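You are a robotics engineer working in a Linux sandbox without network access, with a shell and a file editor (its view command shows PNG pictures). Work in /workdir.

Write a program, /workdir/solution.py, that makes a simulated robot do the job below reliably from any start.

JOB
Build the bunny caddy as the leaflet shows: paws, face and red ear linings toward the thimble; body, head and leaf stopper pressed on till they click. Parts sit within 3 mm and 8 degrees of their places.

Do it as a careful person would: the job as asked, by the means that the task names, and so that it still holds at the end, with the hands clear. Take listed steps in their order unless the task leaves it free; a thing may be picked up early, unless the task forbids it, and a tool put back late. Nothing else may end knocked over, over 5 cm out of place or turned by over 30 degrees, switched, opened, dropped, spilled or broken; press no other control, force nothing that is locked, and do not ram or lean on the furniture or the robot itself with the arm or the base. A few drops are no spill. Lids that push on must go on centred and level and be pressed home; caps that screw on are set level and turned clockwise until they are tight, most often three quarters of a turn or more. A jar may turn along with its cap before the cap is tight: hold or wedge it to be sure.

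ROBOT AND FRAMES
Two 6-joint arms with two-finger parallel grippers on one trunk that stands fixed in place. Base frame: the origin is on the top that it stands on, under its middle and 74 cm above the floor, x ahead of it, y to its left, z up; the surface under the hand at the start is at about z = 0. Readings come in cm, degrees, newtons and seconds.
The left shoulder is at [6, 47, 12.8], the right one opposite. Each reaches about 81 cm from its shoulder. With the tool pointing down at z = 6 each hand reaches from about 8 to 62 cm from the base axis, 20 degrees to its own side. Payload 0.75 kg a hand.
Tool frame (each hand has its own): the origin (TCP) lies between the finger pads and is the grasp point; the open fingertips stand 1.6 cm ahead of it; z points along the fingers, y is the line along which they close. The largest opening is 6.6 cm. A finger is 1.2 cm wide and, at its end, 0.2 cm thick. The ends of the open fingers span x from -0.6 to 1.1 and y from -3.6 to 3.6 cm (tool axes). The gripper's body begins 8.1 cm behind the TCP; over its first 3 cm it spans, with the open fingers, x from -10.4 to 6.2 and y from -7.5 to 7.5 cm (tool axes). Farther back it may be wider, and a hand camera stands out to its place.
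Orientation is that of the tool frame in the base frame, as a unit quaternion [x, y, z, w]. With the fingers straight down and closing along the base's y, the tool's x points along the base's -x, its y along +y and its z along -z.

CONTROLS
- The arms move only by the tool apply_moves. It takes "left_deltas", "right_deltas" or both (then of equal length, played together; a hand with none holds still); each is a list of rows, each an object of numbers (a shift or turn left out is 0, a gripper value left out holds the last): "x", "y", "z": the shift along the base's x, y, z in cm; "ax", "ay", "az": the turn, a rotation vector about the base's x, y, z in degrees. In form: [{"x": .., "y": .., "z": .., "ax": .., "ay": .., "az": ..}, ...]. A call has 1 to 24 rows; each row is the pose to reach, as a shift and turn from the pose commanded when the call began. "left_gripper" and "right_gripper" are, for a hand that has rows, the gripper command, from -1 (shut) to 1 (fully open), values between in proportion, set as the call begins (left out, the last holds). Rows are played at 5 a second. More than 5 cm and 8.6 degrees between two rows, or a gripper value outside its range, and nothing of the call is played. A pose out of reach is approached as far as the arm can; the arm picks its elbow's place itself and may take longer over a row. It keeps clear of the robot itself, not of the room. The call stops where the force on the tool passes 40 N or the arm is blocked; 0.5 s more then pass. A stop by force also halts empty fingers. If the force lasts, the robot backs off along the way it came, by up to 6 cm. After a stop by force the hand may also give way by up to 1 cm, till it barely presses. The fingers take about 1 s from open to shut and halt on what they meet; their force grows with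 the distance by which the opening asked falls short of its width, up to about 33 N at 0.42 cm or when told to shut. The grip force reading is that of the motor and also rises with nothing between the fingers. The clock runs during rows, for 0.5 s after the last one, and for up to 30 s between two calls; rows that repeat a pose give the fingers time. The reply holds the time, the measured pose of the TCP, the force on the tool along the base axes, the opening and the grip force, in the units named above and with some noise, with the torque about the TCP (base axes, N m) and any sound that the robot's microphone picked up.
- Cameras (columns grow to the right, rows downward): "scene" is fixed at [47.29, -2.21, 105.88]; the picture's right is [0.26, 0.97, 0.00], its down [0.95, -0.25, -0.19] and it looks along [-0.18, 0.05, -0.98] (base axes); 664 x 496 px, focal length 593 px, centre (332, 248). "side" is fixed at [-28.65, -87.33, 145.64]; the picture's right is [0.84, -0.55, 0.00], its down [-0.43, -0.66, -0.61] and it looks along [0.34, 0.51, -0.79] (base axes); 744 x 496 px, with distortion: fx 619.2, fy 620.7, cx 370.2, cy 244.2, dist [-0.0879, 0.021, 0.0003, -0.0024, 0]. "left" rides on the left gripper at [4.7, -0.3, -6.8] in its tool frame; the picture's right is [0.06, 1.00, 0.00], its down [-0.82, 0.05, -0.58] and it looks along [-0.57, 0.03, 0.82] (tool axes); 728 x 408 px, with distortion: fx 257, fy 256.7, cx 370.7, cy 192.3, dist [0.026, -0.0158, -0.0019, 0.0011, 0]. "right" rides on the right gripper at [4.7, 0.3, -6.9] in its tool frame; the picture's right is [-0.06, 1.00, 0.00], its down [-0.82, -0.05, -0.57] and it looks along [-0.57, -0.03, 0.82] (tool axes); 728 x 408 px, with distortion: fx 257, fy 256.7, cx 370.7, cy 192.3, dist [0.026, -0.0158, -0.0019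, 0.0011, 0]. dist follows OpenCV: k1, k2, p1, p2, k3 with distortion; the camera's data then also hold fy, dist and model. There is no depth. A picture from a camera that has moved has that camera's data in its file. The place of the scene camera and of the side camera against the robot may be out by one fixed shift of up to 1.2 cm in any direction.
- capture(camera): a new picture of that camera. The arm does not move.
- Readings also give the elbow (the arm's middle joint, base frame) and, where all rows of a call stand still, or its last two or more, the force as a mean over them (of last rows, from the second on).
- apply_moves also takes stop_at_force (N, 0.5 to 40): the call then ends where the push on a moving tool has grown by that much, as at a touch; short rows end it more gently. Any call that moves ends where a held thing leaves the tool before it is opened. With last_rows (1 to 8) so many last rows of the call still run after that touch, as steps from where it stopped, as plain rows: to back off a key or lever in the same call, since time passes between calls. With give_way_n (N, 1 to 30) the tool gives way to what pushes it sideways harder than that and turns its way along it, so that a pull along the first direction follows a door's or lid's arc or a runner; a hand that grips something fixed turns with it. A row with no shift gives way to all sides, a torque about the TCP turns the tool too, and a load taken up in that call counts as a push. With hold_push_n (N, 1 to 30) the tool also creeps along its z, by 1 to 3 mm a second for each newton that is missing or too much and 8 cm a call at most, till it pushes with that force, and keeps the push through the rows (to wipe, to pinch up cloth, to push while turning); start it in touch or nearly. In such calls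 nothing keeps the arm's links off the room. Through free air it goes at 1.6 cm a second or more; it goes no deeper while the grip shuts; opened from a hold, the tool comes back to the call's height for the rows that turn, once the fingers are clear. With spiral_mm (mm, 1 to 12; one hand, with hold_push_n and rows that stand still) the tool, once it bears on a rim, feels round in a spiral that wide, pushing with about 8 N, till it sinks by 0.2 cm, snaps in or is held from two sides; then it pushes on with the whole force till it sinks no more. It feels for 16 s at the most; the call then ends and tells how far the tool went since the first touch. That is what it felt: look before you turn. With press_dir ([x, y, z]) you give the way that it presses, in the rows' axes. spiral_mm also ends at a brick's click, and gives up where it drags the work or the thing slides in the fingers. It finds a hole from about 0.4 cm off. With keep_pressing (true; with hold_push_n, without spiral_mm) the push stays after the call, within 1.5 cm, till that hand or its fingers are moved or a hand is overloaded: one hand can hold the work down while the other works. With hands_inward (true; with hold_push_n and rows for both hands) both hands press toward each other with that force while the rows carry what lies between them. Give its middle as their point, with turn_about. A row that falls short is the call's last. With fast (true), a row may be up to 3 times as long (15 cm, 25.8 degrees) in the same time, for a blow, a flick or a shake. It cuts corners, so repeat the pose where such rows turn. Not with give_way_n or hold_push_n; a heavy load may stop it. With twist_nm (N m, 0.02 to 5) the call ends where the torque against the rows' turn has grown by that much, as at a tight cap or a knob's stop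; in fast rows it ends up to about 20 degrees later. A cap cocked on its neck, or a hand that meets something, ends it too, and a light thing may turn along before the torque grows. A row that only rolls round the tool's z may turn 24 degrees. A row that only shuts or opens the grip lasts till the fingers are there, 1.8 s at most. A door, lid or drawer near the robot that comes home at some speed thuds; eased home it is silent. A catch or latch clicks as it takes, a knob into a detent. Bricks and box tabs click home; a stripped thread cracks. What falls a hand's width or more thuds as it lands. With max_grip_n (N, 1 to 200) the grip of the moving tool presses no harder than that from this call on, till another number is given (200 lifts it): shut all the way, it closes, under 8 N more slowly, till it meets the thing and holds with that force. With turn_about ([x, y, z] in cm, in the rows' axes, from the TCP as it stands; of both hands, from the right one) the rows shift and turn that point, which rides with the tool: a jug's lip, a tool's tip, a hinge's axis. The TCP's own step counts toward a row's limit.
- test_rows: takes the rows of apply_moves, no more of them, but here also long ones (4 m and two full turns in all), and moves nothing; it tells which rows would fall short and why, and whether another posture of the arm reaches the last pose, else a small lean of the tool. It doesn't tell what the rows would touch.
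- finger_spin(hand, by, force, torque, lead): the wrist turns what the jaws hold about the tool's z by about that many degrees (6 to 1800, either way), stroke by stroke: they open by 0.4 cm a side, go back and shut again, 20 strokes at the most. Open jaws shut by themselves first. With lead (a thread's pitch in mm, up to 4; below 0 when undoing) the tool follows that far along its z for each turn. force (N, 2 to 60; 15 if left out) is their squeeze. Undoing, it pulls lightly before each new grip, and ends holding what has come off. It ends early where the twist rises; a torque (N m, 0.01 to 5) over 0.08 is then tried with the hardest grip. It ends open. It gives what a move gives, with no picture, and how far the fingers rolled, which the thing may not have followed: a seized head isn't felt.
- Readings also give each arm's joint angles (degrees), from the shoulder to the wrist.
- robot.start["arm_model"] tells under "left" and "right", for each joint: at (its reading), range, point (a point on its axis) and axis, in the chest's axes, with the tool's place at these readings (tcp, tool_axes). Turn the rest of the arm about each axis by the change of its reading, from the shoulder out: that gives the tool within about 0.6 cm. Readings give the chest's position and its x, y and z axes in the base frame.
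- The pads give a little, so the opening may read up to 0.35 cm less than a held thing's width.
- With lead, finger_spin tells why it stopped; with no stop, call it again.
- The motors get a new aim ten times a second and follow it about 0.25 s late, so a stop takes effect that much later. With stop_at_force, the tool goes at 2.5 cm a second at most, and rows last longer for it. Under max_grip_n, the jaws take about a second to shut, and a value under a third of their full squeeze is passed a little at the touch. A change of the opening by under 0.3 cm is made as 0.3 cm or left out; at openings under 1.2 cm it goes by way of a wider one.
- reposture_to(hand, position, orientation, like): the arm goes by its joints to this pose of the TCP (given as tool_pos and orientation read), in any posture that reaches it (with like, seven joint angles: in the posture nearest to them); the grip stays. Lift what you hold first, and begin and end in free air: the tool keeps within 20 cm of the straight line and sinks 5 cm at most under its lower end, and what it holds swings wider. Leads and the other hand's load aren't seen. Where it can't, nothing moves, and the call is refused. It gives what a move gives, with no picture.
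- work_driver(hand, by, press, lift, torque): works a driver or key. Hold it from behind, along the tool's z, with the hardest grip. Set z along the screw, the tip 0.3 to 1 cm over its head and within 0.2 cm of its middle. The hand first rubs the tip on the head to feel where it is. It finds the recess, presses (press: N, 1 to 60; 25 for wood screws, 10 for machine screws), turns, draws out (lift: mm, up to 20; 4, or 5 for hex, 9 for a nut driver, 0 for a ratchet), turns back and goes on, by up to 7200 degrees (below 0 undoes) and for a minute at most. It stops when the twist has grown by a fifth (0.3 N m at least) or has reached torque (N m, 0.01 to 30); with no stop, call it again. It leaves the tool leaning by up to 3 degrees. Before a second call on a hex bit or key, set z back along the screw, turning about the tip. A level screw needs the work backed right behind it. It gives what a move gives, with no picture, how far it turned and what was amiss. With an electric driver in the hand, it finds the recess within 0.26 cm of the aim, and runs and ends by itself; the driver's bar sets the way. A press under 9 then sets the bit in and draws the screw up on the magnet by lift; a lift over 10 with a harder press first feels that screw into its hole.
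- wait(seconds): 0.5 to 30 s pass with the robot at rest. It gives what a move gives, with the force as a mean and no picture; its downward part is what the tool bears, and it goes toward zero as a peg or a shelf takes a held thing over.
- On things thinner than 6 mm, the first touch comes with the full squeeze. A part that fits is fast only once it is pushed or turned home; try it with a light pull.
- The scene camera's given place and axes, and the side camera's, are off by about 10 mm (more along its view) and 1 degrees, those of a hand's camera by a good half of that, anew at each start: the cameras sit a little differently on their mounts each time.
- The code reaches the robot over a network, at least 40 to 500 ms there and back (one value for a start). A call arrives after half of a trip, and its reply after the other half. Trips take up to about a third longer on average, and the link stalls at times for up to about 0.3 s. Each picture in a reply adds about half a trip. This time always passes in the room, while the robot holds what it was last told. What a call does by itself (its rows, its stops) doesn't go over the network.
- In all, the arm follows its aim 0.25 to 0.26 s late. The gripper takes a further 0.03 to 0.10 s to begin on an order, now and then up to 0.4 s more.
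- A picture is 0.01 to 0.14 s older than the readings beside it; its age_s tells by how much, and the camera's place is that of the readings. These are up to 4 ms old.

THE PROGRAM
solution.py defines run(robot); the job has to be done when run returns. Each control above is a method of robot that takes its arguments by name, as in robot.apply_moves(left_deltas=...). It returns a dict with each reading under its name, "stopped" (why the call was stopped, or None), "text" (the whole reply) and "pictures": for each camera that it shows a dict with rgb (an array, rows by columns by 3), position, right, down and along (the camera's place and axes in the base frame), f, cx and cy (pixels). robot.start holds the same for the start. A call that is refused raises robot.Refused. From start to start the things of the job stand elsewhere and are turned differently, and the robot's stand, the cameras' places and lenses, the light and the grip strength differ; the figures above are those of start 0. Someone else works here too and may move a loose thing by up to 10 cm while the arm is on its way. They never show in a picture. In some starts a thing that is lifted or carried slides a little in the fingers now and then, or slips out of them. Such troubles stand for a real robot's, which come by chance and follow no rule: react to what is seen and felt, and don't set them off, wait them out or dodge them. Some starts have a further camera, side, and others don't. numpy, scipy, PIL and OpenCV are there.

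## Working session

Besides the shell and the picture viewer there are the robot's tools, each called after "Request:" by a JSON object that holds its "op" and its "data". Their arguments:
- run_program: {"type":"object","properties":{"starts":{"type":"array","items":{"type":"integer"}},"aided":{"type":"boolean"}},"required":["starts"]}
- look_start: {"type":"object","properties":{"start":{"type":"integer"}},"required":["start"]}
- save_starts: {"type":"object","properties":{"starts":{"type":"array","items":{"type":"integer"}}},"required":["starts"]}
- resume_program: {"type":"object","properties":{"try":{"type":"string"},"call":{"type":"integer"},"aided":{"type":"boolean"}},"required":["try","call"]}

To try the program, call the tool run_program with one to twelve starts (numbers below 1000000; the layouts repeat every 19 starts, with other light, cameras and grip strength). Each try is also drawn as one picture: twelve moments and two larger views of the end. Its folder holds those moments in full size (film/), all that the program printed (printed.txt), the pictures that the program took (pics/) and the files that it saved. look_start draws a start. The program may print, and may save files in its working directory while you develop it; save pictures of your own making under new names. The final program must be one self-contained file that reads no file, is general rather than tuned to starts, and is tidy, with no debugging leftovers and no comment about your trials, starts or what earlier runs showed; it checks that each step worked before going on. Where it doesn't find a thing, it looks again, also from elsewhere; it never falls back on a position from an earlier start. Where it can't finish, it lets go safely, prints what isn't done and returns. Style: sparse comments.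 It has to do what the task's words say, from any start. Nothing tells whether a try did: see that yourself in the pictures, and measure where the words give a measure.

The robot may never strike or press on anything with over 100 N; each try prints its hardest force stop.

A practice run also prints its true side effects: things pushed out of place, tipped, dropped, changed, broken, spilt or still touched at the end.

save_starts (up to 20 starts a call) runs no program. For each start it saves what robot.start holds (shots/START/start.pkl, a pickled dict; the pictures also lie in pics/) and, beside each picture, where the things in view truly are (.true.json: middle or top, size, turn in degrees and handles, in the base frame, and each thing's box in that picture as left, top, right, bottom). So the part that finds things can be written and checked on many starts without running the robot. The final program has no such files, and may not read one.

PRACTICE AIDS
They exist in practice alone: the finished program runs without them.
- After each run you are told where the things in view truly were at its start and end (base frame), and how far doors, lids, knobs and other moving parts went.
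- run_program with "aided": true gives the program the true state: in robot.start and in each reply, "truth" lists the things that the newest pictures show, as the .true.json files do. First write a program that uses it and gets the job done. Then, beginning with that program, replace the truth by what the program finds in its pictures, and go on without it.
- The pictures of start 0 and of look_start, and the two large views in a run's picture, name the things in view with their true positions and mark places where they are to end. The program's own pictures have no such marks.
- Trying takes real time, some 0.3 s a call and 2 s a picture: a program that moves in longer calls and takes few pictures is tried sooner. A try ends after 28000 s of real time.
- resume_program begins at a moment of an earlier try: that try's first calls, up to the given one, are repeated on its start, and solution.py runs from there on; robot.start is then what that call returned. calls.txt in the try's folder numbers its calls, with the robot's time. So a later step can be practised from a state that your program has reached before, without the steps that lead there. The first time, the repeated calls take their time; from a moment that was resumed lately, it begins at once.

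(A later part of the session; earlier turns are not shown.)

```bash
cd /workdir && cat devrun.py d2.py show.py off.py; cat vision.py
```

```text
from job import *
import pickle, time, os
np.set_printoptions(precision=2,suppress=True,linewidth=220)
class Tap:
    "counts calls, logs replies"
    def __init__(s,robot,first=0): s.r=robot; s.start=robot.start; s.n=first; s.log=[]; s.pics=[]; s.tag=''; s.truth=[]; s.Refused=robot.Refused
    def __getattr__(s,k):
        f=getattr(s.r,k)
        def call(**a):
            r=f(**a); s.n+=1
            new=r.get('truth') or []; s.truth=[t for t in s.truth if t['name'] not in [u['name'] for u in new]]+new
            s.log.append(dict(n=s.n,k=k,tag=s.tag,a=a,r={x:y for x,y in r.items() if x not in('pictures','arm_model')}))
            if k=='capture':
                rig=s.job.rig; np.save(f'p{len(s.pics)}.npy',r['pictures'][a['camera']]['rgb'])
                s.pics.append(dict(n=s.n,cam=a['camera'],pic={k:v for k,v in r['pictures'][a['camera']].items() if k!='rgb'},fault=[x.fault for x in rig.arms],truth=r.get('truth'),q=[x.q for x in rig.arms],gap=[x.gap for x in rig.arms],tag=s.tag,things=things_of(s.job)))
            return r
        return call
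def things_of(job): return {t.name:(t.pose,t.holder and t.holder.name) for t in job.rig.things}
def state_of(job,**more):
    return dict(things=things_of(job),arms=[{k:getattr(a,k) for k in('fault','gains','lag','command','q','gap','given_mount')} for a in job.rig.arms],done=[p.name for p in job.done],clicked=[p.clicked for p in job.parts],**more)
def restore(job,st):
    for a,d in zip(job.rig.arms,st['arms']):
        for k,v in d.items(): setattr(a,k,v)
        a.correct(a.fault); a.load=None
        if np.ndim(a.lag)>1: a.lag=LAG
    for t in job.rig.things:
        t.pose,h=st['things'][t.name]; t.holder=h and job.rig.arms[h=='right']
        if h: t.holder.load=t
    job.done=[p for p in job.parts if p.name in st['done']]
    for p,c in zip(job.parts,st['clicked']): p.clicked=c
def slim(start): return {k:v for k,v in start.items() if k!='pictures'}|{'pictures':{n:{k:v for k,v in start['pictures'][n].items() if k!='rgb'} for n in('left','right')}}
def begin(robot,src=None):
    "src=(run,checkpoint name)"
    if src:
        d=pickle.load(open(f'/workdir/runs/{src[0]}/ck.pkl','rb')); st=d['ck'][src[1]]
        tap=Tap(robot,st['n']); tap.start=d['start']
    else: tap=Tap(robot); tap.start=slim(robot.start)
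    job=Job(tap); tap.job=job; tap.ck={}; tap.t0=time.time()
    if src: restore(job,st); tap.st=st
    return tap,job
def mark(tap,name,**more):
    tap.ck[name]=state_of(tap.job,n=tap.n,**more); tap.tag=name
    pickle.dump(dict(start=tap.start,ck=tap.ck),open('ck.pkl','wb')); tap.say(f'[{name}] t {time.time()-tap.t0:.0f} cpu {time.process_time():.0f}')
def finish(tap):
    arms=tap.job.rig.arms
    pickle.dump(dict(log=tap.pics,calls=tap.log,start=tap.start,fault=[a.fault for a in arms],gains=[a.gains for a in arms],base=tap.job.base.pose,things=things_of(tap.job)),open('log.pkl','wb'))
def instrument(tap,job):
    "dev logging to a file"
    rig=job.rig; F=open('dev.txt','w',buffering=1)
    def say(*a): print(f'{tap.n:4d} p{len(tap.pics):<3d}',*a,file=F)
    tap.say=say
    def wrap_(obj,name,after):
        f=getattr(obj,name)
        def g(*a,**k):
            n=tap.n; pre=[t.pose for t in a if isinstance(t,Thing)]
            try: r=f(*a,**k)
            except Trouble as e: say(name,'TROUBLE',e); raise
            after(r,n,pre,*a,**k); return r
        setattr(obj,name,g)
    def tr(p):
        if p.pose is None: return 'LOST'
        c=at(p.placed(rig.tools()),p.shape.middle); ts=[t for t in tap.truth if t['name']==TN.get(p.name)]
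        if not ts: return ''
        t=min(ts,key=lambda t:norm(t['centre']-c)); return (t['centre'],t['yaw'],t['tilt'])
    wrap_(rig,'servo',lambda r,n,pre,arm,T,tol,point=(0,0,0),rounds=0: say('  servo',tap.n-n,at(arm.tool(),point)-at(T,point),offset(arm.tool(),T)[3:].round(1)) if r>3 else None)
    def trace(arm,n): 
        for c in tap.log[len(tap.log)-(tap.n-n):]:
            r=c['r']; T=pose(r[arm.name+'_tool_pos'],Rotation.from_quat(r[arm.name+'_orientation']).as_matrix())
            yield arm.tool(arm.chain.joints(T)),r.get(arm.name+'_mean force',r[arm.name+'_force'])
    def sunk(r,n,pre,arm,T,axis,tip,mouth,floor,force):
        e=[(at(t,tip)-at(T,tip),f) for t,f in trace(arm,n)]
        say(f'  sink mouth {mouth} -> {r:.2f} rot',offset(arm.tool(),T)[3:].round(1),'h/side/Fz',' '.join(f'{100*d@axis:.0f}/{100*norm(d-d@axis*axis):.0f}/{f[2]:.0f}' for d,f in e),rig.heard)
    def pushed(r,n,pre,arm,tip):
        e=list(trace(arm,n)); say('  push z/Fz',' '.join(f'{100*(at(t,tip)-at(e[0][0],tip))[2]:.0f}/{f[2]:.0f}' for t,f in e),'moved',at(e[-1][0],tip)-at(e[0][0],tip),offset(e[-1][0],e[0][0])[3:].round(1),rig.heard)
    wrap_(rig,'sink',sunk); wrap_(rig,'push',pushed)
    fits=[]; init=Fit.__init__
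    def init2(s,*a,**k): init(s,*a,**k); fits[:]=[s]
    Fit.__init__=init2
    def dd(p,pre): return offset(p.pose,pre[0]) if p.pose is not None and pre[0] is not None else ''
    wrap_(job,'measure',lambda r,n,pre,p,views: say('  measure',len(views),np.array([*fits[0].score.values()]),'n',np.array([*fits[0].count.values()]).astype(int),'d',dd(p,pre),'BASE MOVED'*(r is None)))
    wrap_(job,'regard',lambda r,n,pre,p,views: say('  regard',len(views),r,f'{fits[0].score[p]:.2f} n {fits[0].count[p]:.0f} d',dd(p,pre)))
    wrap_(job,'confirm',lambda r,n,pre,p,views: say('  confirm',len(views),f'{fits[0].score[p]:.2f}',dd(p,pre),'at',at(p.pose,p.shape.middle).round(1),f'tilt {angle(p.pose[:3,2],UP):.0f}',tr(p)))
    wrap_(job,'pick',lambda r,n,pre,g,m: say('pick',g.part.name,r,m.arm.name,'seat' if m.seating else 'REST',f'score {m.score:.1f} tilts {angle(m.pick[:3,2],-UP):.0f} {angle(m.place[:3,2],-UP):.0f} h {g.height[m.kind]} cost {g.cost[m.kind]:.2f} w {g.width[m.kind]} gap {m.arm.gap}'))
    wrap_(job,'inspect',lambda r,n,pre,p,v: say('inspect',p.name,p.pose is not None and (p.misfit(),bool(p.in_place())),p.clicked,tr(p)))
    wrap_(job,'put_down',lambda r,n,pre,g,c: say('put_down',g.part.name,at(g.part.pose,g.part.shape.middle).round(1)))
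    wrap_(job,'insert',lambda r,n,pre,g,c: say('INSERT FAILED',g.part.name) if not r else None)
    wrap_(job,'advance',lambda *a: None)
    wrap_(job,'mount',lambda r,n,pre,p: mark(tap,p.name))
    wrap_(job,'review',lambda *a: mark(tap,'review'))
    wrap_(job.scout,'find',lambda r,n,pre,p: say('FOUND',p.name,at(p.pose,p.shape.middle).round(1),f'tilt {angle(p.pose[:3,2],UP):.0f}',tr(p)))
    def surveyed(*a):
        for p in rig.things:
            if p.pose is None: say('SURVEY missed',p.name); continue
            t=tr(p); c=at(p.pose,p.shape.middle)
            if t and (norm(c-t[0])>1.6 or abs(angle(p.pose[:3,2],UP)-t[2])>15): say('SURVEY wrong',p.name,c.round(1),f'tilt {angle(p.pose[:3,2],UP):.0f}',t)
        mark(tap,'survey')
    wrap_(job.scout,'survey',surveyed)
def drive_all(robot,src=None,first=None):
    import traceback
    tap,job=begin(robot,src); instrument(tap,job)
    try:
        try:
            if not src: job.scout.survey()
            if first: first(tap,job)
            job.build()
        except job.mishaps as e: print('Stopped:',str(e)[:200]); tap.say('STOPPED',e)
        job.withdraw()
        print('done',len(job.done),'calls',tap.n,'pics',len(tap.pics))
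    except Exception: traceback.print_exc(limit=-2); tap.say('CRASH',traceback.format_exc())
    finally: finish(tap)
TN={'body':'bunny body','collar':'bunny collar','head':'bunny head','thimble':'thimble','spool':'wooden spool','pincushion':'pincushion','carrot':'carrot needle tube','leaf stopper':'leaf stopper','left ear':'wooden ear','right ear':'wooden ear','base':'caddy base'}
from devrun import *
def run(robot): drive_all(robot)
# show.py run first last [radius] : overlay final (or next-picture) beliefs on pictures
from off import *
job,d=offline(sys.argv[1]); L=d['log']; a,b=int(sys.argv[2]),int(sys.argv[3]); name=sys.argv[4]; r=float(sys.argv[5]); size=int(sys.argv[6]) if len(sys.argv)>6 else 450
L=L[a:b or None]; nxt=d['log'][b]['things'] if b and b<len(d['log']) else d['things']; ims=[]
for l in L:
    v=view_of(job.rig,l); set_things(job,nxt if len(sys.argv)<=7 else l['things']); p=[t for t in job.rig.things if t.name==name][0]
    so=[(t.shape,t.placed(v.tools)) for t in job.rig.things if t.pose is not None]
    ims.append(crop(v,so,at(p.placed(v.tools),p.shape.middle*.6),r,size))
mosaic(ims,min(len(ims),1800//size),'view/a.png')
from dev import *
from devrun import *
import find
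TN={'body':'bunny body','collar':'bunny collar','head':'bunny head','thimble':'thimble','spool':'wooden spool','pincushion':'pincushion','carrot':'carrot needle tube','leaf stopper':'leaf stopper','left ear':'wooden ear','right ear':'wooden ear','base':'caddy base'}
def offline(run):
    d=pickle.load(open(f'runs/{run}/log.pkl','rb')); job=Job(type('F',(),{'start':d['start']}))
    for k,l in enumerate(d['log']):
        if 'rgb' not in l['pic']: l['pic']['rgb']=np.load(f'runs/{run}/p{k}.npy',mmap_mode='r')
    for a,f,g in zip(job.rig.arms,d['fault'],d['gains']): a.correct(f); a.gains=g
    return job,d
def set_things(job,th):
    for a in job.rig.arms: a.load=None
    for t in job.rig.things:
        t.pose,h=th[t.name]; t.holder=h and job.rig.arms[h=='right']
        if h: t.holder.load=t
from parts import *


# ---------------------------------------------------------------- pictures

# Log red/green and blue/green of each paint, and their spread in strength and in hue.
PAINTS = {TABLE: (0.09, -0.17, 0.035, 0.03), CREAM: (0.09, -0.175, 0.04, 0.03), MINT: (-0.2, -0.14, 0.04, 0.03),
          WOOD: (0.18, -0.31, 0.065, 0.035), BLUE: (-0.19, 0.17, 0.07, 0.035), WHITE: (0.02, -0.04, 0.05, 0.04),
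          PINK: (0.38, 0.055, 0.06, 0.04), ROSE: (0.59, 0.12, 0.09, 0.05), RED: (0.6, 0.1, 0.15, 0.06),
          PURPLE: (0.33, 0.44, 0.12, 0.05), GOLD: (0.28, -1.0, 0.25, 0.09), ORANGE: (0.57, -0.72, 0.15, 0.07),
          GREEN: (-0.46, -0.42, 0.1, 0.05), BROWN: (0.3, -0.2, 0.07, 0.04), FELT: (-0.04, 0.05, 0.04, 0.03)}
CHROMA = np.array([PAINTS.get(paint, (9, 9, 1, 1)) for paint in range(FELT + 1)], 'f4')
HUE = unit(CHROMA[:, :2]).astype('f4')


def likeness(F, paint):
    """How well the colours F (log brightness and chroma) pass for that paint, from 0 to 1."""
    c, hue = CHROMA[paint], HUE[paint]
    u, v = F[..., 1] - c[..., 0], F[..., 2] - c[..., 1]
    d = ((u * hue[..., 0] + v * hue[..., 1]) / c[..., 2]) ** 2 + ((v * hue[..., 0] - u * hue[..., 1]) / c[..., 3]) ** 2
    return 1 / (1 + (d / 6) ** 2)


def contrast(A, B):
    return np.sqrt((A[..., 0] - B[..., 0]) ** 2 + 6 * ((A[..., 1] - B[..., 1]) ** 2 + (A[..., 2] - B[..., 2]) ** 2))


def agreement(A, B, inner, outer):
    """How well the colours on the two sides of an edge match the paints expected there."""
    darker = np.clip((A[..., 0] - B[..., 0] - 0.15) / 0.25, 0, 1)
    unlike = 1 - np.where(np.isin(inner, (CREAM, WOOD, WHITE)), 0, 0.7) * likeness(B, inner)
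    other = np.where(outer == DARK, darker, np.where(outer == NONE, unlike, 0.25 + 0.75 * likeness(B, outer)))
    return likeness(A, inner) * other


class View:
    """A hand camera's picture, with the camera's pose and the robot's own bulk at that moment."""

    def __init__(self, picture, T, gains=1, tools=None, robot=()):
        self.pose = self.reckoned = T
        self.tools = tools
        self.f = np.array([picture['f'], picture.get('fy', picture['f'])])
        self.centre = np.array([picture['cx'], picture['cy']]) - 0.5
        self.dist = np.array(picture.get('dist', np.zeros(5)), float)
        self.size = np.array(picture['rgb'].shape[1::-1])
        r, g, b = cv2.split(cv2.GaussianBlur(picture['rgb'] * np.float32(gains), (0, 0), 0.7) + np.float32(8))
        self.image = cv2.merge([np.log((r + g + b) / 3), np.log(r / g), np.log(b / g)])
        cells = self.size // 4
        depth = cast_all(robot, self.eye, self.rays(grid(*map(np.arange, cells)) * 4 + 1.5))[0]
        self.blocked = cv2.erode(np.minimum(depth, 1e3).reshape(cells).T.astype('f4'), np.ones((3, 3), 'u1'))

    @property
    def eye(self):
        return self.pose[:3, 3]

    def block_dark(self):
        """Takes all large dark patches for the robot."""
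        dark = cv2.resize(self.image[..., 0], self.blocked.shape[::-1], interpolation=cv2.INTER_AREA) < np.log(75)
        dark = cv2.morphologyEx(dark.astype('u1'), cv2.MORPH_OPEN, np.ones((4, 4), 'u1'))
        self.blocked[cv2.dilate(dark, np.ones((5, 5), 'u1')) > 0] = 0

    def pixels(self, X):
        C = (X - self.eye) @ self.pose[:3, :3]
        x, y = (np.clip(C[..., i] / np.maximum(C[..., 2], 1e-3), -1.7, 1.7) for i in (0, 1))
        r = x * x + y * y
        k1, k2, p1, p2, k3 = self.dist
        g = 1 + r * (k1 + r * (k2 + r * k3))
        return np.stack([x * g + 2 * p1 * x * y + p2 * (r + 2 * x * x),
                         y * g + p1 * (r + 2 * y * y) + 2 * p2 * x * y], -1) * self.f + self.centre

    def rays(self, uv):
        K = np.array([[self.f[0], 0, self.centre[0]], [0, self.f[1], self.centre[1]], [0, 0, 1]])
        flat = cv2.undistortPoints(np.asarray(uv, float).reshape(-1, 1, 2), K, self.dist).reshape(-1, 2)
        return unit(np.c_[flat, np.ones(len(flat))]) @ self.pose[:3, :3].T

    def shows(self, X, uv=None):
        uv = self.pixels(X) if uv is None else uv
        inside = ((uv > 4) & (uv < self.size - 5)).all(-1) & ((X - self.eye) @ self.pose[:3, 2] > 1)
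        cell = (np.where(inside[..., None], uv, 0) // 4).astype(int)
        return inside & (self.blocked[cell[..., 1], cell[..., 0]] > norm(X - self.eye))

    def colours(self, uv):
        flat = uv.reshape(-1, 2).astype('f4')
        padded = np.pad(flat, ((0, 1024 - len(flat) % 1024), (0, 0))).reshape(-1, 1024, 2)
        F = cv2.remap(self.image, padded, None, cv2.INTER_LINEAR, borderMode=cv2.BORDER_REPLICATE)
        return F.reshape(-1, 3)[:len(flat)].reshape(*uv.shape[:-1], 3)


def white_balance(view):
    """Gains that give the commonest colour on the table's plane the table's own."""
    X = grid(np.arange(0, 45, 0.5), np.arange(-45, 45, 0.5), [0])
    F = view.colours(view.pixels(X[view.shows(X)]))
    chroma = F[F[:, 0] > np.log(90), 1:] - CHROMA[TABLE, :2]
    cast = np.zeros(2)
    for width in (0.2, 0.12, 0.06, 0.04):
        near = norm(chroma - cast) < width
        if near.any():
            cast = np.median(chroma[near], 0)
    return np.exp(-1.05 * np.array([cast[0], 0, cast[1]]))


class Edges:
    """The edges of a shape that a view should show: points, pixels, normals and the paints beside them."""

    def __init__(self, view, shape, T, others=(), most=None):
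        eye = view.eye
        P, ways = shape.lines(at(inv(T), eye))
        self.index = np.flatnonzero(np.isfinite(P[:, 0]))
        X = at(T, P[self.index])
        shown = view.shows(X)
        self.index, X = self.index[shown], X[shown]
        ways, depth, D = unit(ways[self.index] @ T[:3, :3].T), norm(X - eye), unit(X - eye)
        aside = unit(np.cross(D, ways))
        rays = unit(np.vstack([D - aside * 1.3 / view.f[0], D + aside * 1.3 / view.f[0]]))
        (ta, tb), (pa, pb), (na, nb) = (np.split(a, 2) for a in cast_all([(shape, T), *others], eye, rays))
        with np.errstate(invalid='ignore'):
            step = np.abs(ta - tb) > 0.8
            keep = (np.abs(np.minimum(ta, tb) - depth) < 0.9) & (np.maximum(ta, tb) > depth - 0.25)
        keep &= (pa != pb) | step | ((na * nb).sum(1) < 0.6)
        swap = (pa <= DARK) | ((pb > DARK) & (tb < ta))
        keep &= np.where(swap, pb, pa) > DARK
        keep = np.flatnonzero(keep)
        if most and len(keep) > most:
            keep = keep[np.linspace(0, len(keep) - 1, most).astype(int)]
        self.index, self.points, self.depth = self.index[keep], X[keep], depth[keep]
        self.inner, self.outer = np.where(swap, pb, pa)[keep], np.where(swap, pa, pb)[keep]
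        self.crease = ((pa == pb) & ~step)[keep]
        self.pixels = view.pixels(self.points)
        along = view.pixels(self.points + 0.01 * ways[keep]) - self.pixels
        out = view.pixels(self.points + 0.01 * np.where(swap[:, None], -aside, aside)[keep]) - self.pixels
        normal = unit(along[:, ::-1] * [-1, 1])
        self.normal = normal * np.sign((out * normal).sum(1))[:, None]

    def seek(self, view, reach):
        """How far along its normal each edge is found, and how surely."""
        s = np.arange(-reach - 2.5, reach + 2.6, 0.5)
        line = self.pixels[:, None] + s[:, None] * self.normal[:, None]
        along = 1.2 * self.normal[:, None, ::-1] * [-1, 1]
        F = (view.colours(line - along) + view.colours(line) + view.colours(line + along)) / 3
        match = agreement(F[:, :-10], F[:, 10:], self.inner[:, None], self.outer[:, None])
        strength = np.clip((contrast(F[:, 3:-7], F[:, 7:-3]) - 0.03) / 0.1, 0, 1)
        linear = np.exp(F[..., :1]) * np.concatenate([np.ones_like(F[..., :1]), F[..., 1:]], -1)
        slope = contrast(linear[:, 3:-5], linear[:, 5:-3])
        before, here, after = slope[:, :-2], slope[:, 1:-1], slope[:, 2:]
        sure = match * strength * ((here >= before) & (here >= after))
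        s = s[5:-5]
        i, n = (sure * here ** 0.3 * np.exp(-0.6 * (s / reach) ** 2)).argmax(1), np.arange(len(F))
        a, b, c = before[n, i], here[n, i], after[n, i]
        return s[i] + np.clip(0.25 * (a - c) / np.minimum(a - 2 * b + c, -1e-6), -0.25, 0.25), sure[n, i]


class Fit:
    """Moves things, and with sway the cameras too, till their edges lie on those in the views.

    give maps each thing to how far it may shift (cm) and turn (degrees) along its own axes.
    score tells what share of a thing's edges was found, count how many there were, spread its covariance.
    """

    def __init__(self, give, views, others=(), reaches=(5, 3, 2), sway=(0.04, 0.12)):
        things = list(give)
        first = {thing: thing.pose for thing in things}
        stiffness = 1 / np.r_[np.concatenate([give[t] for t in things]), np.tile(np.repeat(sway, 3), len(views))] ** 2
        for reach in reaches:
            blocks = [block for k, view in enumerate(views)
                      for block in self.measure(things, len(things) + k, view, others, reach)]
            pull = stiffness * np.concatenate(
                [offset(self.about(t, inv(t.pose) @ first[t]), np.eye(4)) for t in things]
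                + [offset(view.reckoned, view.pose) for view in views])
            step = np.zeros(len(pull))
            for k in range(4):
                H, g = np.diag(stiffness), pull.copy()
                for _, columns, J, found, sure, worth in blocks:
                    width = max(0.7, reach / (1.5 + k))
                    w = 2 * sure * worth / (1 + ((found - J @ step[columns]) / width) ** 2) ** 2
                    H[np.ix_(columns, columns)] += J.T @ (J * w[:, None])
                    g[columns] += J.T @ (w * found)
                step = np.linalg.solve(H, g)
            moves = step.reshape(-1, 6)
            for thing, move in zip(things, moves):
                thing.pose = thing.pose @ self.about(thing, nudged(np.eye(4), move), -1)
            for view, move in zip(views, moves[len(things):]):
                view.pose = nudged(view.pose, move)
        hits, self.count = dict.fromkeys(things, 0.0), dict.fromkeys(things, 0.0)
        for thing, columns, J, found, sure, worth in blocks:
            hits[thing] += (worth * sure * np.exp(-0.5 * (found - J @ step[columns]) ** 2)).sum()
            self.count[thing] += worth.sum()
        self.score = {thing: hits[thing] / (self.count[thing] + 3) for thing in things}
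        spread = np.linalg.inv(H)
        self.spread = {thing: spread[6 * k:6 * k + 6, 6 * k:6 * k + 6] for k, thing in enumerate(things)}

    @staticmethod
    def about(thing, T, sign=1):
        middle = pose(sign * thing.shape.middle)
        return inv(middle) @ T @ middle

    @staticmethod
    def measure(things, slot, view, others, reach):
        solids = [(thing.shape, thing.placed(view.tools)) for thing in (*things, *others)]
        for k, thing in enumerate(things):
            shape, T = solids[k]
            edges = Edges(view, shape, T, solids[:k] + solids[k + 1:])
            if len(edges.points) < 4:
                continue
            X = edges.points
            rate = np.stack([((view.pixels(X + 1e-3 * a) - edges.pixels) * edges.normal).sum(1) * 1e3
                             for a in np.eye(3)], 1)
            J = np.c_[rate @ T[:3, :3], np.radians(np.cross(X - at(T, shape.middle), rate)) @ T[:3, :3],
                      -rate, -np.radians(np.cross(X - view.eye, rate))]
            worth = np.minimum(1, 15 / edges.depth) * np.where(edges.crease, 0.4, 1)
            yield (thing, np.r_[6 * k:6 * k + 6, 6 * slot:6 * slot + 6], J, *edges.seek(view, reach), worth)


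def match(shape, poses, shifts, views, others=(), blur=0.25):
    """How well the shape agrees with the views at each pose (rows) moved by each shift (columns)."""
    total, count = np.zeros((len(poses), len(shifts))), np.full((len(poses), 1), 10.0)
    for i, T in enumerate(poses):
        middle = at(T, shape.middle)
        for view in views:
            edges = Edges(view, shape, T, others, most=90)
            if len(edges.points) < 4:
                continue
            uv = edges.pixels + (view.pixels(middle + shifts) - view.pixels(middle))[:, None]
            aside = edges.normal * np.maximum(1.5, blur * view.f[0] / edges.depth)[:, None]
            A, B = view.colours(uv - aside), view.colours(uv + aside)
            worth = np.where(edges.crease, 0.3, 1)
            total[i] += (agreement(A, B, edges.inner, edges.outer) * np.clip(contrast(A, B) / 0.2, 0, 1)) @ worth
            count[i] += worth.sum()
    return total / count
```

```bash
cd /workdir && for s in 2 3; do echo "== $s"; grep -v " servo" runs/017_start$s/dev.txt | cut -c1-210; done
```

```text
== 2
  67 p28  [survey] t 129 cpu 31
  76 p30    confirm 2 0.67 [-0.05 -0.    0.06  0.17  0.1   0.45] at [36.4 18.   2.9] tilt 81 ([36.5, 17.9, 2.8], -9.0, 81)
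  87 p30  pick body True left seat score -4.2 tilts 47 38 h 1.9 cost 0.95 w 5.44 gap 5.3
  91 p31    regard 1 True 0.68 n 108 d [ 0.11  0.01  0.09 -2.05 -0.53  2.14]
 103 p34    measure 3 [0.75 0.57] n [314 708] d [-0.02  0.06 -0.01 -0.36 -0.61  0.09] 
 110 p34    sink mouth 1.7 -> 1.63 rot [-0.8 -0.2 -1.2] h/side/Fz 221/9/1 173/14/1 173/14/-1 172/2/0 171/8/1 163/8/7 163/9/8 []
 121 p37    measure 3 [0.77 0.59] n [382 525] d [ 0.   -0.05 -0.01  0.31 -0.01  0.13] 
 128 p37    sink mouth 1.7 -> 1.60 rot [ 0.1 -0.6 -1.1] h/side/Fz 226/16/1 206/4/1 183/3/1 163/3/2 162/3/3 161/3/8 160/5/10 []
 138 p40    measure 3 [0.77 0.6 ] n [460 730] d [-0.03  0.01 -0.04  0.22 -1.22  0.26] 
 153 p40    sink mouth 1.7 -> 0.14 rot [-1.4 -0.7 -1.3] h/side/Fz 200/20/0 203/17/-2 207/7/1 203/13/1 182/17/-1 178/12/1 153/2/2 136/3/1 112/1/1 56/17/1 44/24/1 17/28/3 17/27/4 17/26/6 14/25/7 []
 158 p42    measure 2 [0.77 0.69] n [337 447] d [-0.04  0.24  0.18  0.07  0.2  -0.09] 
 158 p42  inspect body (array([0.01, 0.18, 0.21, 1.74]), True) False ([33.9, 0.3, 6.6], -104.0, 0)
 171 p42    sink mouth 0.15 -> 0.01 rot [ 0.1 -0.4  0.2] h/side/Fz 72/17/2 45/10/1 47/12/0 49/11/3 7/6/1 2/8/4 1/10/6 []
 180 p42    push z/Fz 0/10 1/6 4/0 4/1 -2/14 -1/8 -2/8 -1/10 -14/19 moved [-0.06  0.05 -0.14] [ 0.4  0.2 -0. ] ['snap']
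 184 p44    measure 2 [0.89 0.83] n [154 147] d [-0.04  0.03  0.15  0.34  0.04  8.11] 
 184 p44  inspect body (array([0.02, 0.15, 0.34, 6.37]), True) True ([33.9, 0.3, 6.5], -95.0, 0)
 184 p44  [body] t 290 cpu 36
 192 p46    confirm 2 0.47 [ 0.05 -0.06  0.11  0.    0.   -0.  ] at [33.1 30.8  1.3] tilt 0 ([33.3, 30.8, 1.3], -89.0, 0)
 200 p46  pick collar True left seat score -2.1 tilts 7 7 h 0.5 cost 0.54 w 4.54 gap 4.36
 203 p47    regard 1 True 0.55 n 122 d [-0.05 -0.01  0.02 -0.49  1.51 -0.06]
 213 p50    measure 3 [0.56 0.85 0.84] n [315 556 302] d [ 0.06 -0.02 -0.06  1.12  1.51  0.1 ] 
 222 p50    sink mouth 2.1 -> 1.82 rot [-3.1 -1.5  0.1] h/side/Fz 239/21/4 239/13/4 217/12/4 217/12/-1 221/8/3 193/10/4 186/9/8 183/9/11 182/9/12 []
 232 p53    measure 3 [0.55 0.69 0.81] n [283 481 397] d [-0.    0.01 -0.04 -0.46 -3.01 -0.07] 
 243 p53    sink mouth 2.1 -> 1.60 rot [ 1.   0.6 -0.4] h/side/Fz 306/14/5 253/12/5 230/15/-2 233/4/1 231/9/2 222/17/5 189/12/11 181/16/13 178/16/13 170/15/14 160/15/14 []
 253 p56    measure 3 [0.56 0.77 0.82] n [291 494 299] d [ -0.14  -0.01  -0.16   2.75 -11.7    0.32] 
 264 p59    measure 3 [0.54 0.79 0.75] n [275 508 360] d [ 0.01  0.06  0.02 -3.34  0.6  -1.13] 
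 279 p59    sink mouth 2.1 -> 0.05 rot [-1.9 -1.   0.4] h/side/Fz 309/5/3 263/3/3 261/6/3 235/4/3 198/6/3 193/6/2 155/10/2 91/9/2 65/12/2 52/10/3 43/10/3 13/21/3 6/20/5 6/21/6 5/19/8 []
 284 p61    measure 2 [0.66 0.77 0.66] n [198 372 193] d [-0.09  0.12  0.01 -2.62  1.28  0.01] 
 284 p61  inspect collar (array([0.03, 0.05, 2.98, 0.  ]), True) False ([33.3, 0.5, 9.0], -110.0, 0)
 284 p61  [collar] t 413 cpu 39
 292 p63    confirm 2 0.68 [ 0.03  0.01 -0.07  0.02 -0.01 -0.41] at [38.1 41.2  3.1] tilt 0 ([38.3, 41.2, 3.2], -2.0, 0)
 302 p63  pick head True left seat score -0.4 tilts 12 12 h 2.2 cost 0.16 w 5.2 gap 4.88
 305 p64    regard 1 True 0.62 n 135 d [ 0.02  0.01 -0.05 -0.05 -0.36  0.16]
 314 p67    measure 3 [0.66 0.73 0.74] n [216 620 261] d [-0.03 -0.01 -0.01  0.06  0.03 -0.01] 
 323 p67    sink mouth 1.2 -> 0.61 rot [-0.6 -0.5 -0.4] h/side/Fz 182/16/4 179/15/3 128/6/4 113/2/4 104/1/6 79/2/8 64/12/12 63/12/12 61/12/14 []
 328 p69    measure 2 [0.66 0.84 0.8 ] n [235 332 167] d [-0.   -0.01  0.21  1.55  0.1  -0.58] 
 328 p69  inspect head (array([0.03, 0.6 , 1.65, 0.89]), True) False ([33.3, 0.4, 12.3], -95.0, 1)
 343 p69    sink mouth 0.15 -> -0.05 rot [ 0.2 -0.8 -0.3] h/side/Fz 63/8/5 64/16/3 65/10/2 62/7/3 62/18/3 50/7/5 24/7/5 -1/8/2 -3/9/6 -5/8/8 []
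 354 p69    push z/Fz 0/11 0/6 -3/7 -2/2 -2/1 -2/4 -3/12 -4/13 -5/10 -33/21 -44/22 moved [ 0.09 -0.01 -0.44] [-0.4 -0.1  0. ] ['snap']
 358 p71    measure 2 [0.67 0.74 0.73] n [ 89 153   9] d [-0.01  0.03  0.11  2.93 -0.08 -0.93] 
 358 p71  inspect head (array([0.06, 0.11, 3.08, 1.49]), True) True ([33.3, 0.4, 11.9], -96.0, 2)
 358 p71  [head] t 512 cpu 42
 367 p73    confirm 2 0.49 [-0.02  0.01 -0.02 -0.01 -0.01  0.89] at [41.7 27.   4.3] tilt 0 ([41.8, 26.9, 4.4], -89.0, 0)
 375 p73  pick right ear True left seat score -1.0 tilts 40 22 h 5.6 cost 0.16 w 0.6 gap 0.48
 379 p74    regard 1 True 0.30 n 11 d [-0.24 -0.01 -0.29  0.46 -3.32 -0.18]
 391 p77    measure 3 [0.56 0.71 0.88] n [ 41 474  30] d [-0.19 -0.51  0.15  6.13 -0.47  0.96] 
 401 p77    sink mouth 1.25 -> 0.84 rot [-2.3 -1.8  0.7] h/side/Fz 251/14/4 230/28/4 166/14/6 164/15/6 153/5/5 122/6/4 116/15/1 87/8/7 83/2/8 84/5/13 []
 413 p80    measure 3 [0.52 0.64 0.58] n [ 23 388   4] d [ 0.41 -0.06 -0.34  0.33  0.84 -0.68] 
 424 p80    sink mouth 1.25 -> 1.33 rot [ 0.8 -0.3  0.6] h/side/Fz 262/6/6 226/8/4 170/7/3 163/4/5 137/11/11 135/15/10 136/15/12 136/14/13 135/14/7 134/11/14 133/11/16 []
 434 p83    measure 3 [0.68 0.66 0.81] n [ 22 236  16] d [-0.09  0.51  0.34 -6.79  0.83 -0.4 ] 
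 445 p86    measure 3 [0.49 0.68 0.83] n [ 21 334  17] d [-0.28  0.14 -0.18 -0.19 -2.53 -0.88] 
 453 p86    sink mouth 1.25 -> 0.86 rot [ 1.2  0.9 -0.3] h/side/Fz 161/14/6 134/3/4 134/4/2 108/4/5 90/14/7 87/15/9 86/16/10 86/14/6 []
 462 p89    measure 3 [0.55 0.7  0.85] n [ 20 199  20] d [ 0.05 -0.01 -0.01  0.88  0.01  0.58] 
 475 p89    sink mouth 1.25 -> 0.89 rot [-1.  -1.1  0.4] h/side/Fz 220/9/5 172/9/5 170/9/2 171/10/1 171/12/0 137/18/2 127/2/0 127/2/1 110/7/5 106/5/9 104/4/10 90/1/10 89/1/9 []
 486 p92    measure 3 [0.32 0.69 0.86] n [ 58 347  22] d [ 0.37  0.75 -0.13 -4.8   1.66 -4.84] 
 486 p92  INSERT FAILED right ear
 490 p93    regard 1 True 0.41 n 25 d [-0.06 -0.95  0.    6.29 -0.34  4.43]
 496 p93    sink mouth 0.2 -> 1.71 rot [-0.7 -0.   0.2] h/side/Fz 177/3/3 174/16/10 172/21/15 171/24/19 []
 499 p93  put_down right ear [41.9 26.8  6. ]
 506 p95    confirm 2 0.33 [ 0.17  0.66  0.31  0.67  0.03 -5.01] at [42.  27.4  6.4] tilt 0 ([41.6, 28.0, 2.5], 6.0, 90)
 506 p95  pick right ear False left seat score -0.8 tilts 37 20 h 4.6 cost 0.16 w 0.6 gap 2.48
 514 p97    confirm 2 0.36 [0.07 0.47 0.45 5.71 1.28 1.01] at [42.2 27.5  6.8] tilt 6 ([41.6, 28.0, 2.5], 6.0, 90)
 525 p97  pick right ear False left seat score -0.8 tilts 36 20 h 4.6 cost 0.16 w 0.6 gap 1.6
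 531 p99    confirm 2 0.33 [-0.01 -0.29 -0.32 -2.38  0.9  -0.76] at [42.2 27.4  6.5] tilt 4 ([41.6, 28.0, 2.5], 6.0, 90)
 545 p99  pick right ear False left seat score -0.8 tilts 30 20 h 4.6 cost 0.16 w 0.6 gap 1.6
 551 p101   confirm 2 0.32 [ 0.03 -0.25 -0.07 -1.6   0.74  0.2 ] at [42.3 27.2  6.4] tilt 3 ([41.6, 28.0, 2.5], 6.0, 90)
 564 p101 pick right ear False left seat score -0.8 tilts 33 20 h 4.6 cost 0.16 w 0.6 gap 1.6
 572 p103   confirm 2 0.33 [ 0.01 -0.01  0.63 -2.18  1.54  0.25] at [42.4 27.4  7. ] tilt 4 ([41.6, 28.0, 2.5], 6.0, 90)
 579 p103 pick right ear False left seat score -0.9 tilts 35 20 h 4.6 cost 0.16 w 0.6 gap 1.6
 585 p105   confirm 2 0.34 [ 0.05  0.41  0.14  1.14  0.29 -0.33] at [42.5 27.7  7.2] tilt 5 ([41.6, 28.0, 2.5], 6.0, 90)
 598 p105 pick right ear False left seat score -1.0 tilts 37 20 h 4.6 cost 0.16 w 0.6 gap 1.6
 604 p107 confirm TROUBLE the right ear is not where it was
 604 p107 pick TROUBLE the right ear is not where it was
 604 p107 advance TROUBLE the right ear is not where it was
 613 p110 FOUND right ear [54.  -1.4 -2.8] tilt 81 ([41.6, 28.0, 2.5], 6.0, 90)
 613 p110 advance TROUBLE no grip found for the right ear
 615 p110 advance TROUBLE no grip found for the right ear
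 617 p110 advance TROUBLE no grip found for the right ear
 619 p110 advance TROUBLE no grip found for the right ear
 621 p110 advance TROUBLE no grip found for the right ear
 623 p110 advance TROUBLE no grip found for the right ear
 625 p110 advance TROUBLE no grip found for the right ear
 627 p110 advance TROUBLE no grip found for the right ear
 629 p110 advance TROUBLE no grip found for the right ear
 631 p110 mount TROUBLE gave up on the right ear: no grip found for the right ear
 631 p110 STOPPED gave up on the right ear: no grip found for the right ear
== 3
  87 p32  SURVEY wrong right ear [ 36.8 -28.3   4.3] tilt 0 ([39.9, 27.7, 4.4], -103.0, 0)
  87 p32  SURVEY wrong left ear [ 36.2 -21.3   4.3] tilt 0 ([39.9, 27.7, 4.4], -103.0, 0)
  87 p32  SURVEY missed leaf stopper
  87 p32  [survey] t 175 cpu 28
  93 p34    confirm 2 0.81 [ 0.04 -0.05 -0.02  0.15 -0.44 -0.15] at [37.6 42.4  2.8] tilt 101 ([37.8, 42.4, 2.8], -35.0, 101)
  98 p34  pick body True left seat score -3.1 tilts 55 52 h 2.6 cost 0.16 w 5.4 gap 5.2
 102 p35    regard 1 True 0.61 n 214 d [-0.06 -0.04 -0.04  0.92 -0.51 -0.73]
 122 p41    measure 3 [0.67] n [857] d [0. 0. 0. 0. 0. 0.] BASE MOVED
 126 p42    regard 1 False 0.11 n 220 d [0. 0. 0. 0. 0. 0.]
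 134 p44    regard 3 True 0.68 n 536 d [ 0.54  0.03  0.48 -5.4   1.94 -2.89]
 146 p47    measure 3 [0.67 0.6 ] n [532 772] d [-0.04  0.05  0.02  0.38  0.19  0.74] 
 156 p47    sink mouth 1.7 -> 0.89 rot [-1.5  0.1 -0.8] h/side/Fz 241/14/-0 215/10/0 213/13/-0 203/3/-1 167/8/-1 138/5/-1 139/5/-1 129/6/-0 72/5/-0 89/15/-0 []
 161 p49    measure 2 [0.71 0.7 ] n [472 482] d [-0.08  0.1   0.15  0.02  0.07  1.18] 
 161 p49  inspect body (array([0.04, 0.15, 0.07, 0.24]), True) False ([36.1, 1.6, 6.6], -85.0, 0)
 174 p49    sink mouth 0.15 -> 0.02 rot [-0.   0.1 -0.1] h/side/Fz 60/6/3 27/6/4 11/8/2 3/6/2 2/5/5 []
 184 p49    push z/Fz 0/6 -0/6 7/-2 9/-4 2/-2 2/0 1/1 -2/6 -6/9 -14/13 moved [ 0.04  0.03 -0.14] [ 0.5 -0.1 -0.1] ['snap']
 188 p51    measure 2 [0.85 0.8 ] n [131 224] d [ 0.   -0.01  0.15  0.09  0.39  0.17] 
 188 p51  inspect body (array([0.01, 0.15, 0.41, 0.56]), True) True ([36.2, 1.5, 6.5], -84.0, 0)
 188 p51  [body] t 364 cpu 34
 196 p53  confirm TROUBLE the collar is not where it was
 196 p53  pick TROUBLE the collar is not where it was
 196 p53  advance TROUBLE the collar is not where it was
 205 p56  FOUND collar [32.6 36.3  1.3] tilt 0 ([32.9, 36.4, 1.3], -109.0, 0)
 211 p58    confirm 2 0.75 [ 0.02  0.01 -0.05 -0.29 -2.13 -0.  ] at [32.6 36.3  1.2] tilt 2 ([32.9, 36.4, 1.3], -109.0, 0)
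 218 p58  pick collar True left seat score -0.9 tilts 7 7 h 0.5 cost 0.44 w 4.54 gap 4.37
 222 p59    regard 1 True 0.54 n 115 d [-0.12 -0.02  0.08  0.05 -3.74  0.01]
 235 p62    measure 3 [0.48 0.78 0.75] n [240 654 327] d [ 0.06  0.01 -0.17 -2.65  6.82 -0.52] 
 248 p65    measure 3 [0.49 0.74 0.7 ] n [274 596 377] d [ 0.04  0.01  0.02  1.32 -0.48  0.12] 
 259 p65    sink mouth 2.1 -> 0.03 rot [ 0.5  0.4 -0.1] h/side/Fz 308/16/4 219/7/5 201/4/2 190/4/4 149/8/4 90/1/4 41/6/4 6/9/8 4/9/10 4/10/12 3/11/13 []
 264 p67    measure 2 [0.58 0.73 0.7 ] n [220 371 163] d [-0.01 -0.    0.03 -1.35 -1.63  0.01] 
 264 p67  inspect collar (array([0.03, 0.02, 2.21, 0.  ]), True) False ([35.7, 1.5, 9.0], 60.0, 0)
 264 p67  [collar] t 510 cpu 38
 273 p69  confirm TROUBLE the head is not where it was
 273 p69  pick TROUBLE the head is not where it was
 273 p69  advance TROUBLE the head is not where it was
 283 p72  FOUND head [16.8  1.6  2.2] tilt 20 ([17.3, 2.2, 2.4], -35.0, 0)
 291 p74    confirm 2 0.65 [   0.54    1.43   -0.18  -10.58  -29.53 -174.1 ] at [17.   2.1  2.2] tilt 0 ([17.3, 2.2, 2.4], -35.0, 0)
 291 p74  pick head False left seat score -0.8 tilts 30 12 h 2.2 cost 0.16 w 5.2 gap 6.55
 298 p76    confirm 2 0.63 [ 0.02  0.01 -0.05 -0.01 -0.02 -0.01] at [17.   2.1  2.1] tilt 0 ([17.3, 2.2, 2.4], -35.0, 0)
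 305 p76  pick head True left seat score -0.4 tilts 12 12 h 2.2 cost 0.16 w 5.2 gap 4.91
 308 p77    regard 1 True 0.56 n 134 d [-0.01 -0.03 -0.06  0.66 -0.26  0.02]
 319 p80    measure 3 [0.64 0.73 0.72] n [272 504 279] d [ 0.    0.03 -0.04 -0.18  0.12 -0.15] 
 328 p80    sink mouth 1.2 -> 0.61 rot [-0.5 -0.3 -0. ] h/side/Fz 187/5/4 174/9/4 120/9/5 120/7/-1 99/6/6 90/9/9 69/8/9 65/9/12 61/10/14 []
 333 p82    measure 2 [0.69 0.88 0.78] n [275 223 119] d [-0.01 -0.01 -0.16  0.54  1.68  0.14] 
 333 p82  inspect head (array([0.02, 0.63, 1.78, 0.01]), True) False ([35.8, 1.4, 12.4], -84.0, 2)
 343 p82    sink mouth 0.15 -> 0.16 rot [ 0.4 -0.   0.2] h/side/Fz 47/4/6 38/1/5 26/10/2 16/7/5 []
 361 p82    push z/Fz 0/7 0/10 -4/-1 17/-7 17/-7 5/1 2/5 1/4 -2/14 -6/17 -8/23 -13/28 -12/18 -12/24 -13/32 -16/30 -17/34 -16/37 moved [ 0.01 -0.03 -0.16] [ 0.5 -0.2  0. ] []
 365 p84    measure 2 [0.52 0.88 0.79] n [ 91 111  24] d [-0.01 -0.06  0.36 -2.73 -0.68  1.55] 
 365 p84  inspect head (array([0.06, 0.36, 3.66, 2.64]), True) False ([35.7, 1.6, 12.2], -83.0, 3)
 380 p84    sink mouth 0.15 -> 0.01 rot [-0.6 -0.1 -0.1] h/side/Fz 76/15/6 71/10/5 54/9/6 54/9/5 45/9/6 37/9/5 3/8/4 1/5/6 1/4/8 []
 390 p84    push z/Fz 0/6 0/7 -0/4 -3/10 -4/8 -5/7 -5/4 -5/5 -17/12 -32/16 moved [ 0.18  0.03 -0.32] [ 0.6 -0.  -0.1] ['snap']
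 394 p86    measure 2 [0.78 0.87 0.79] n [113 148  17] d [ 0.01  0.09  0.1  -1.03  1.73 -0.27] 
 394 p86  inspect head (array([0.07, 0.1 , 1.95, 2.07]), True) True ([35.8, 1.5, 11.9], -82.0, 2)
 394 p86  [head] t 725 cpu 44
 403 p88  confirm TROUBLE the right ear is not where it was
 403 p88  pick TROUBLE the right ear is not where it was
 403 p88  advance TROUBLE the right ear is not where it was
 482 p119 find TROUBLE the right ear was not found
 482 p119 advance TROUBLE the right ear was not found
 564 p150 find TROUBLE the right ear was not found
 564 p150 advance TROUBLE the right ear was not found
 589 p159 FOUND right ear [50.4 -4.5 -0.4] tilt 96 ([42.1, 26.1, 4.4], -112.0, 5)
 589 p159 advance TROUBLE no grip found for the right ear
 591 p159 advance TROUBLE no grip found for the right ear
 593 p159 advance TROUBLE no grip found for the right ear
 595 p159 advance TROUBLE no grip found for the right ear
 597 p159 advance TROUBLE no grip found for the right ear
 599 p159 advance TROUBLE no grip found for the right ear
 601 p159 advance TROUBLE no grip found for the right ear
 603 p159 advance TROUBLE no grip found for the right ear
 605 p159 advance TROUBLE no grip found for the right ear
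 607 p159 advance TROUBLE no grip found for the right ear
 609 p159 advance TROUBLE no grip found for the right ear
 611 p159 advance TROUBLE no grip found for the right ear
 613 p159 advance TROUBLE no grip found for the right ear
 615 p159 advance TROUBLE no grip found for the right ear
 617 p159 mount TROUBLE gave up on the right ear: no grip found for the right ear
 617 p159 STOPPED gave up on the right ear: no grip found for the right ear
```

```bash
cd /workdir && sed -n 308,326p find.py; cat calib.py | head -130
```

```text
            self.spot_parts([part], views)
            if part.pose is not None:
                return
        raise Trouble(f'the {part.name} was not found')

    def find_base(self):
        last = self.base.pose
        for views in self.look_round(last[:3, 3]):
            found = Mosaic(views).plan(BASE_PLAN, np.arange(0, 180, 4), DECK)[:1]
            if fit_flat(self.base, [T @ pose(R=rz(a)) for T in found for a in (0, 180)], views) > 0.4:
                return
            self.base.pose = last
        raise Trouble('the caddy base was not found')

    def spots(self, part):
        """Bare places on the table with room round them, the best first."""
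        xy = grid(np.arange(14, 46, 2.0), np.arange(-40, 41, 2.0))
        solids = self.rig.solids((part,)) + self.rig.fixtures
        room = gaps(solids, np.c_[xy, np.full(len(xy), 0.4)], 0, within=9)
from rig import *


# ---------------------------------------------------------------- calibration

LOOSE = np.array([3, 3, 3, 20, 20, 20])
FLAT = np.array([1, 1, 0.002, 0.01, 0.01, 5])
STILL = (1e-4, 1e-4)


def best_match(shape, poses, shifts, views, others=(), blur=0.25):
    scores = match(shape, poses, shifts, views, others, blur)
    i, j = np.unravel_index(scores.argmax(), scores.shape)
    return shifted(poses[i], shifts[j])


def spot_base(view):
    """A first guess at the base from its mint top, front and back either way."""
    xs, ys = np.arange(5, 55, 0.5), np.arange(-35, 35, 0.5)
    X = grid(xs, ys, [DECK])
    mint = (likeness(view.colours(view.pixels(X)), MINT) > 0.3) & view.shows(X)
    mint = cv2.morphologyEx(mint.reshape(len(xs), -1).astype('u1'), cv2.MORPH_OPEN, np.ones((5, 5), 'u1'))
    count, labels, stats, _ = cv2.connectedComponentsWithStats(mint)
    if count < 2 or stats[1:, 4].max() < 400:
        return []
    centre, (w, h), turned = cv2.minAreaRect(X[labels.ravel() == 1 + stats[1:, 4].argmax(), :2].astype('f4'))
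    return [pose([*centre, 0], rz(turned + (0 if w > h else 90) + flip)) for flip in (0, 180)]


def sight_base(view, guess):
    """The base's pose as this view alone has it, and the fit's score."""
    poses = [shifted(guess @ pose(R=rz(a)), UP * z) for a in np.arange(-9, 10, 4.5) for z in (-2, 0, 2)]
    steps = np.arange(-5, 5.1, 0.7)
    base = Thing('base', BASE, best_match(BASE, poses, grid(steps, steps, [0]), [view], blur=0.7))
    fit = Fit({base: LOOSE}, [view], reaches=(12, 9, 6, 4, 3, 2, 2), sway=STILL)
    return base.pose, fit.score[base] * (fit.count[base] > 60)


class Calibration:
    """Finds each arm's faults, and the base's place, from how the base looks to the hand cameras."""

    NOISE = np.repeat([0.03, 0.12], 3)

    def __init__(self, rig):
        self.rig, self.base, self.sightings, self.views = rig, None, [], []
        self.information = np.diag(np.r_[1 / DOUBT, 1 / DOUBT, 0.01, 0.01, 0.01] ** 2)
        self.misfit = np.zeros(0)

    def rows(self, arm, q):
        J = np.zeros((6, 2 * len(DOUBT) + 3))
        first = self.rig.arms.index(arm) * len(DOUBT)
        J[:, first:first + len(DOUBT)] = arm.sensitivity(q, self.base[:3, 3])
        J[[0, 1, 5], [-3, -2, -1]] = -1
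        return J / self.NOISE[:, None]

    def solve(self):
        arms = self.rig.arms
        stiffness = np.r_[1 / DOUBT, 1 / DOUBT, 0.01, 0.01, 0.01] ** 2
        for width in (300, 100, 30, 10, 6, 6, 6):
            H, g = np.diag(stiffness), -stiffness * np.r_[arms[0].fault, arms[1].fault, 0, 0, 0]
            misfit = []
            for arm, q, seen in self.sightings:
                J, r = self.rows(arm, q), offset(self.base, arm.tool(q) @ arm.mount @ seen) / self.NOISE
                w = 1 / (1 + (r @ r) / width ** 2)
                H += w * J.T @ J
                g += w * J.T @ r
                misfit.append(norm(r))
            step = np.linalg.solve(H, g)
            for arm, change in zip(arms, np.split(step[:-3], 2)):
                arm.correct(arm.fault + change)
            self.base = nudged(self.base, np.r_[step[-3:-1], 0, 0, 0, step[-1]])
        self.information, self.misfit = H, np.array(misfit)

    def find_base(self, arm):
        for target in ((30, 0, 0), (30, 12, 0), (30, -12, 0), (20, 0, 0), (40, 0, 0)):
            q = self.rig.viewpoints(arm, target, (30, 36), (55, 85), off_axis=(50, 56))
            if self.rig.go_to_one(arm, q[np.argsort(effort(arm, q))]):
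                view = self.rig.capture(arm, calibrated=False)
                T, score = max((sight_base(view, guess) for guess in spot_base(view)), key=lambda found: found[1],
                               default=(None, 0))
                if score > 0.35:
                    self.base = pose(T[:3, 3] * [1, 1, 0], rz(azimuth(T[:3, 0])))
                    self.sightings.append((arm, view.q, inv(view.pose) @ T))
                    return
        raise Trouble('the caddy base was not found')

    def add_view(self, arm):
        """Takes the view of the base that tells the most for the least travel."""
        outline = at(self.base, [(*p, DECK) for p in rounded(23, 15, 3, 3)] + [(0, 0, DECK)])
        q = self.rig.viewpoints(arm, at(self.base, [0, 0, DECK]), (17, 30), (40, 88), off_axis=(5, 58))
        q = q[in_sight(arm, q, outline)[0].mean(1) > 0.75][:120]
        spread = np.linalg.inv(self.information)
        gain = np.array([np.linalg.slogdet(np.eye(6) + J @ spread @ J.T)[1] for J in (self.rows(arm, a) for a in q)])
        if not self.rig.go_to_one(arm, q[np.argsort(0.4 * effort(arm, q) - gain)]):
            return
        view = self.rig.capture(arm, calibrated=False)
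        T, score = sight_base(view, self.base)
        if score > 0.35:
            self.sightings.append((arm, view.q, inv(view.pose) @ T))
            self.views.append((arm, view))
            self.solve()

    def good(self, arm):
        return sum(a is arm and misfit < 5 for (a, _, _), misfit in zip(self.sightings, self.misfit))

    def run(self):
        for arm in self.rig.arms:
            self.rig.park(arm)
        self.find_base(self.rig.arms[0])
        for arm in self.rig.arms:
            for _ in range(12):
                self.add_view(arm)
                if self.good(arm) >= 7:
                    break
            self.rig.park(arm)
        if min(map(self.good, self.rig.arms)) < 6:
            raise Trouble('the views of the base do not agree')
        for arm, view in self.views:
            view.pose = view.reckoned = arm.tool(view.q) @ arm.mount
        return self.base, [view for _, view in self.views]
```

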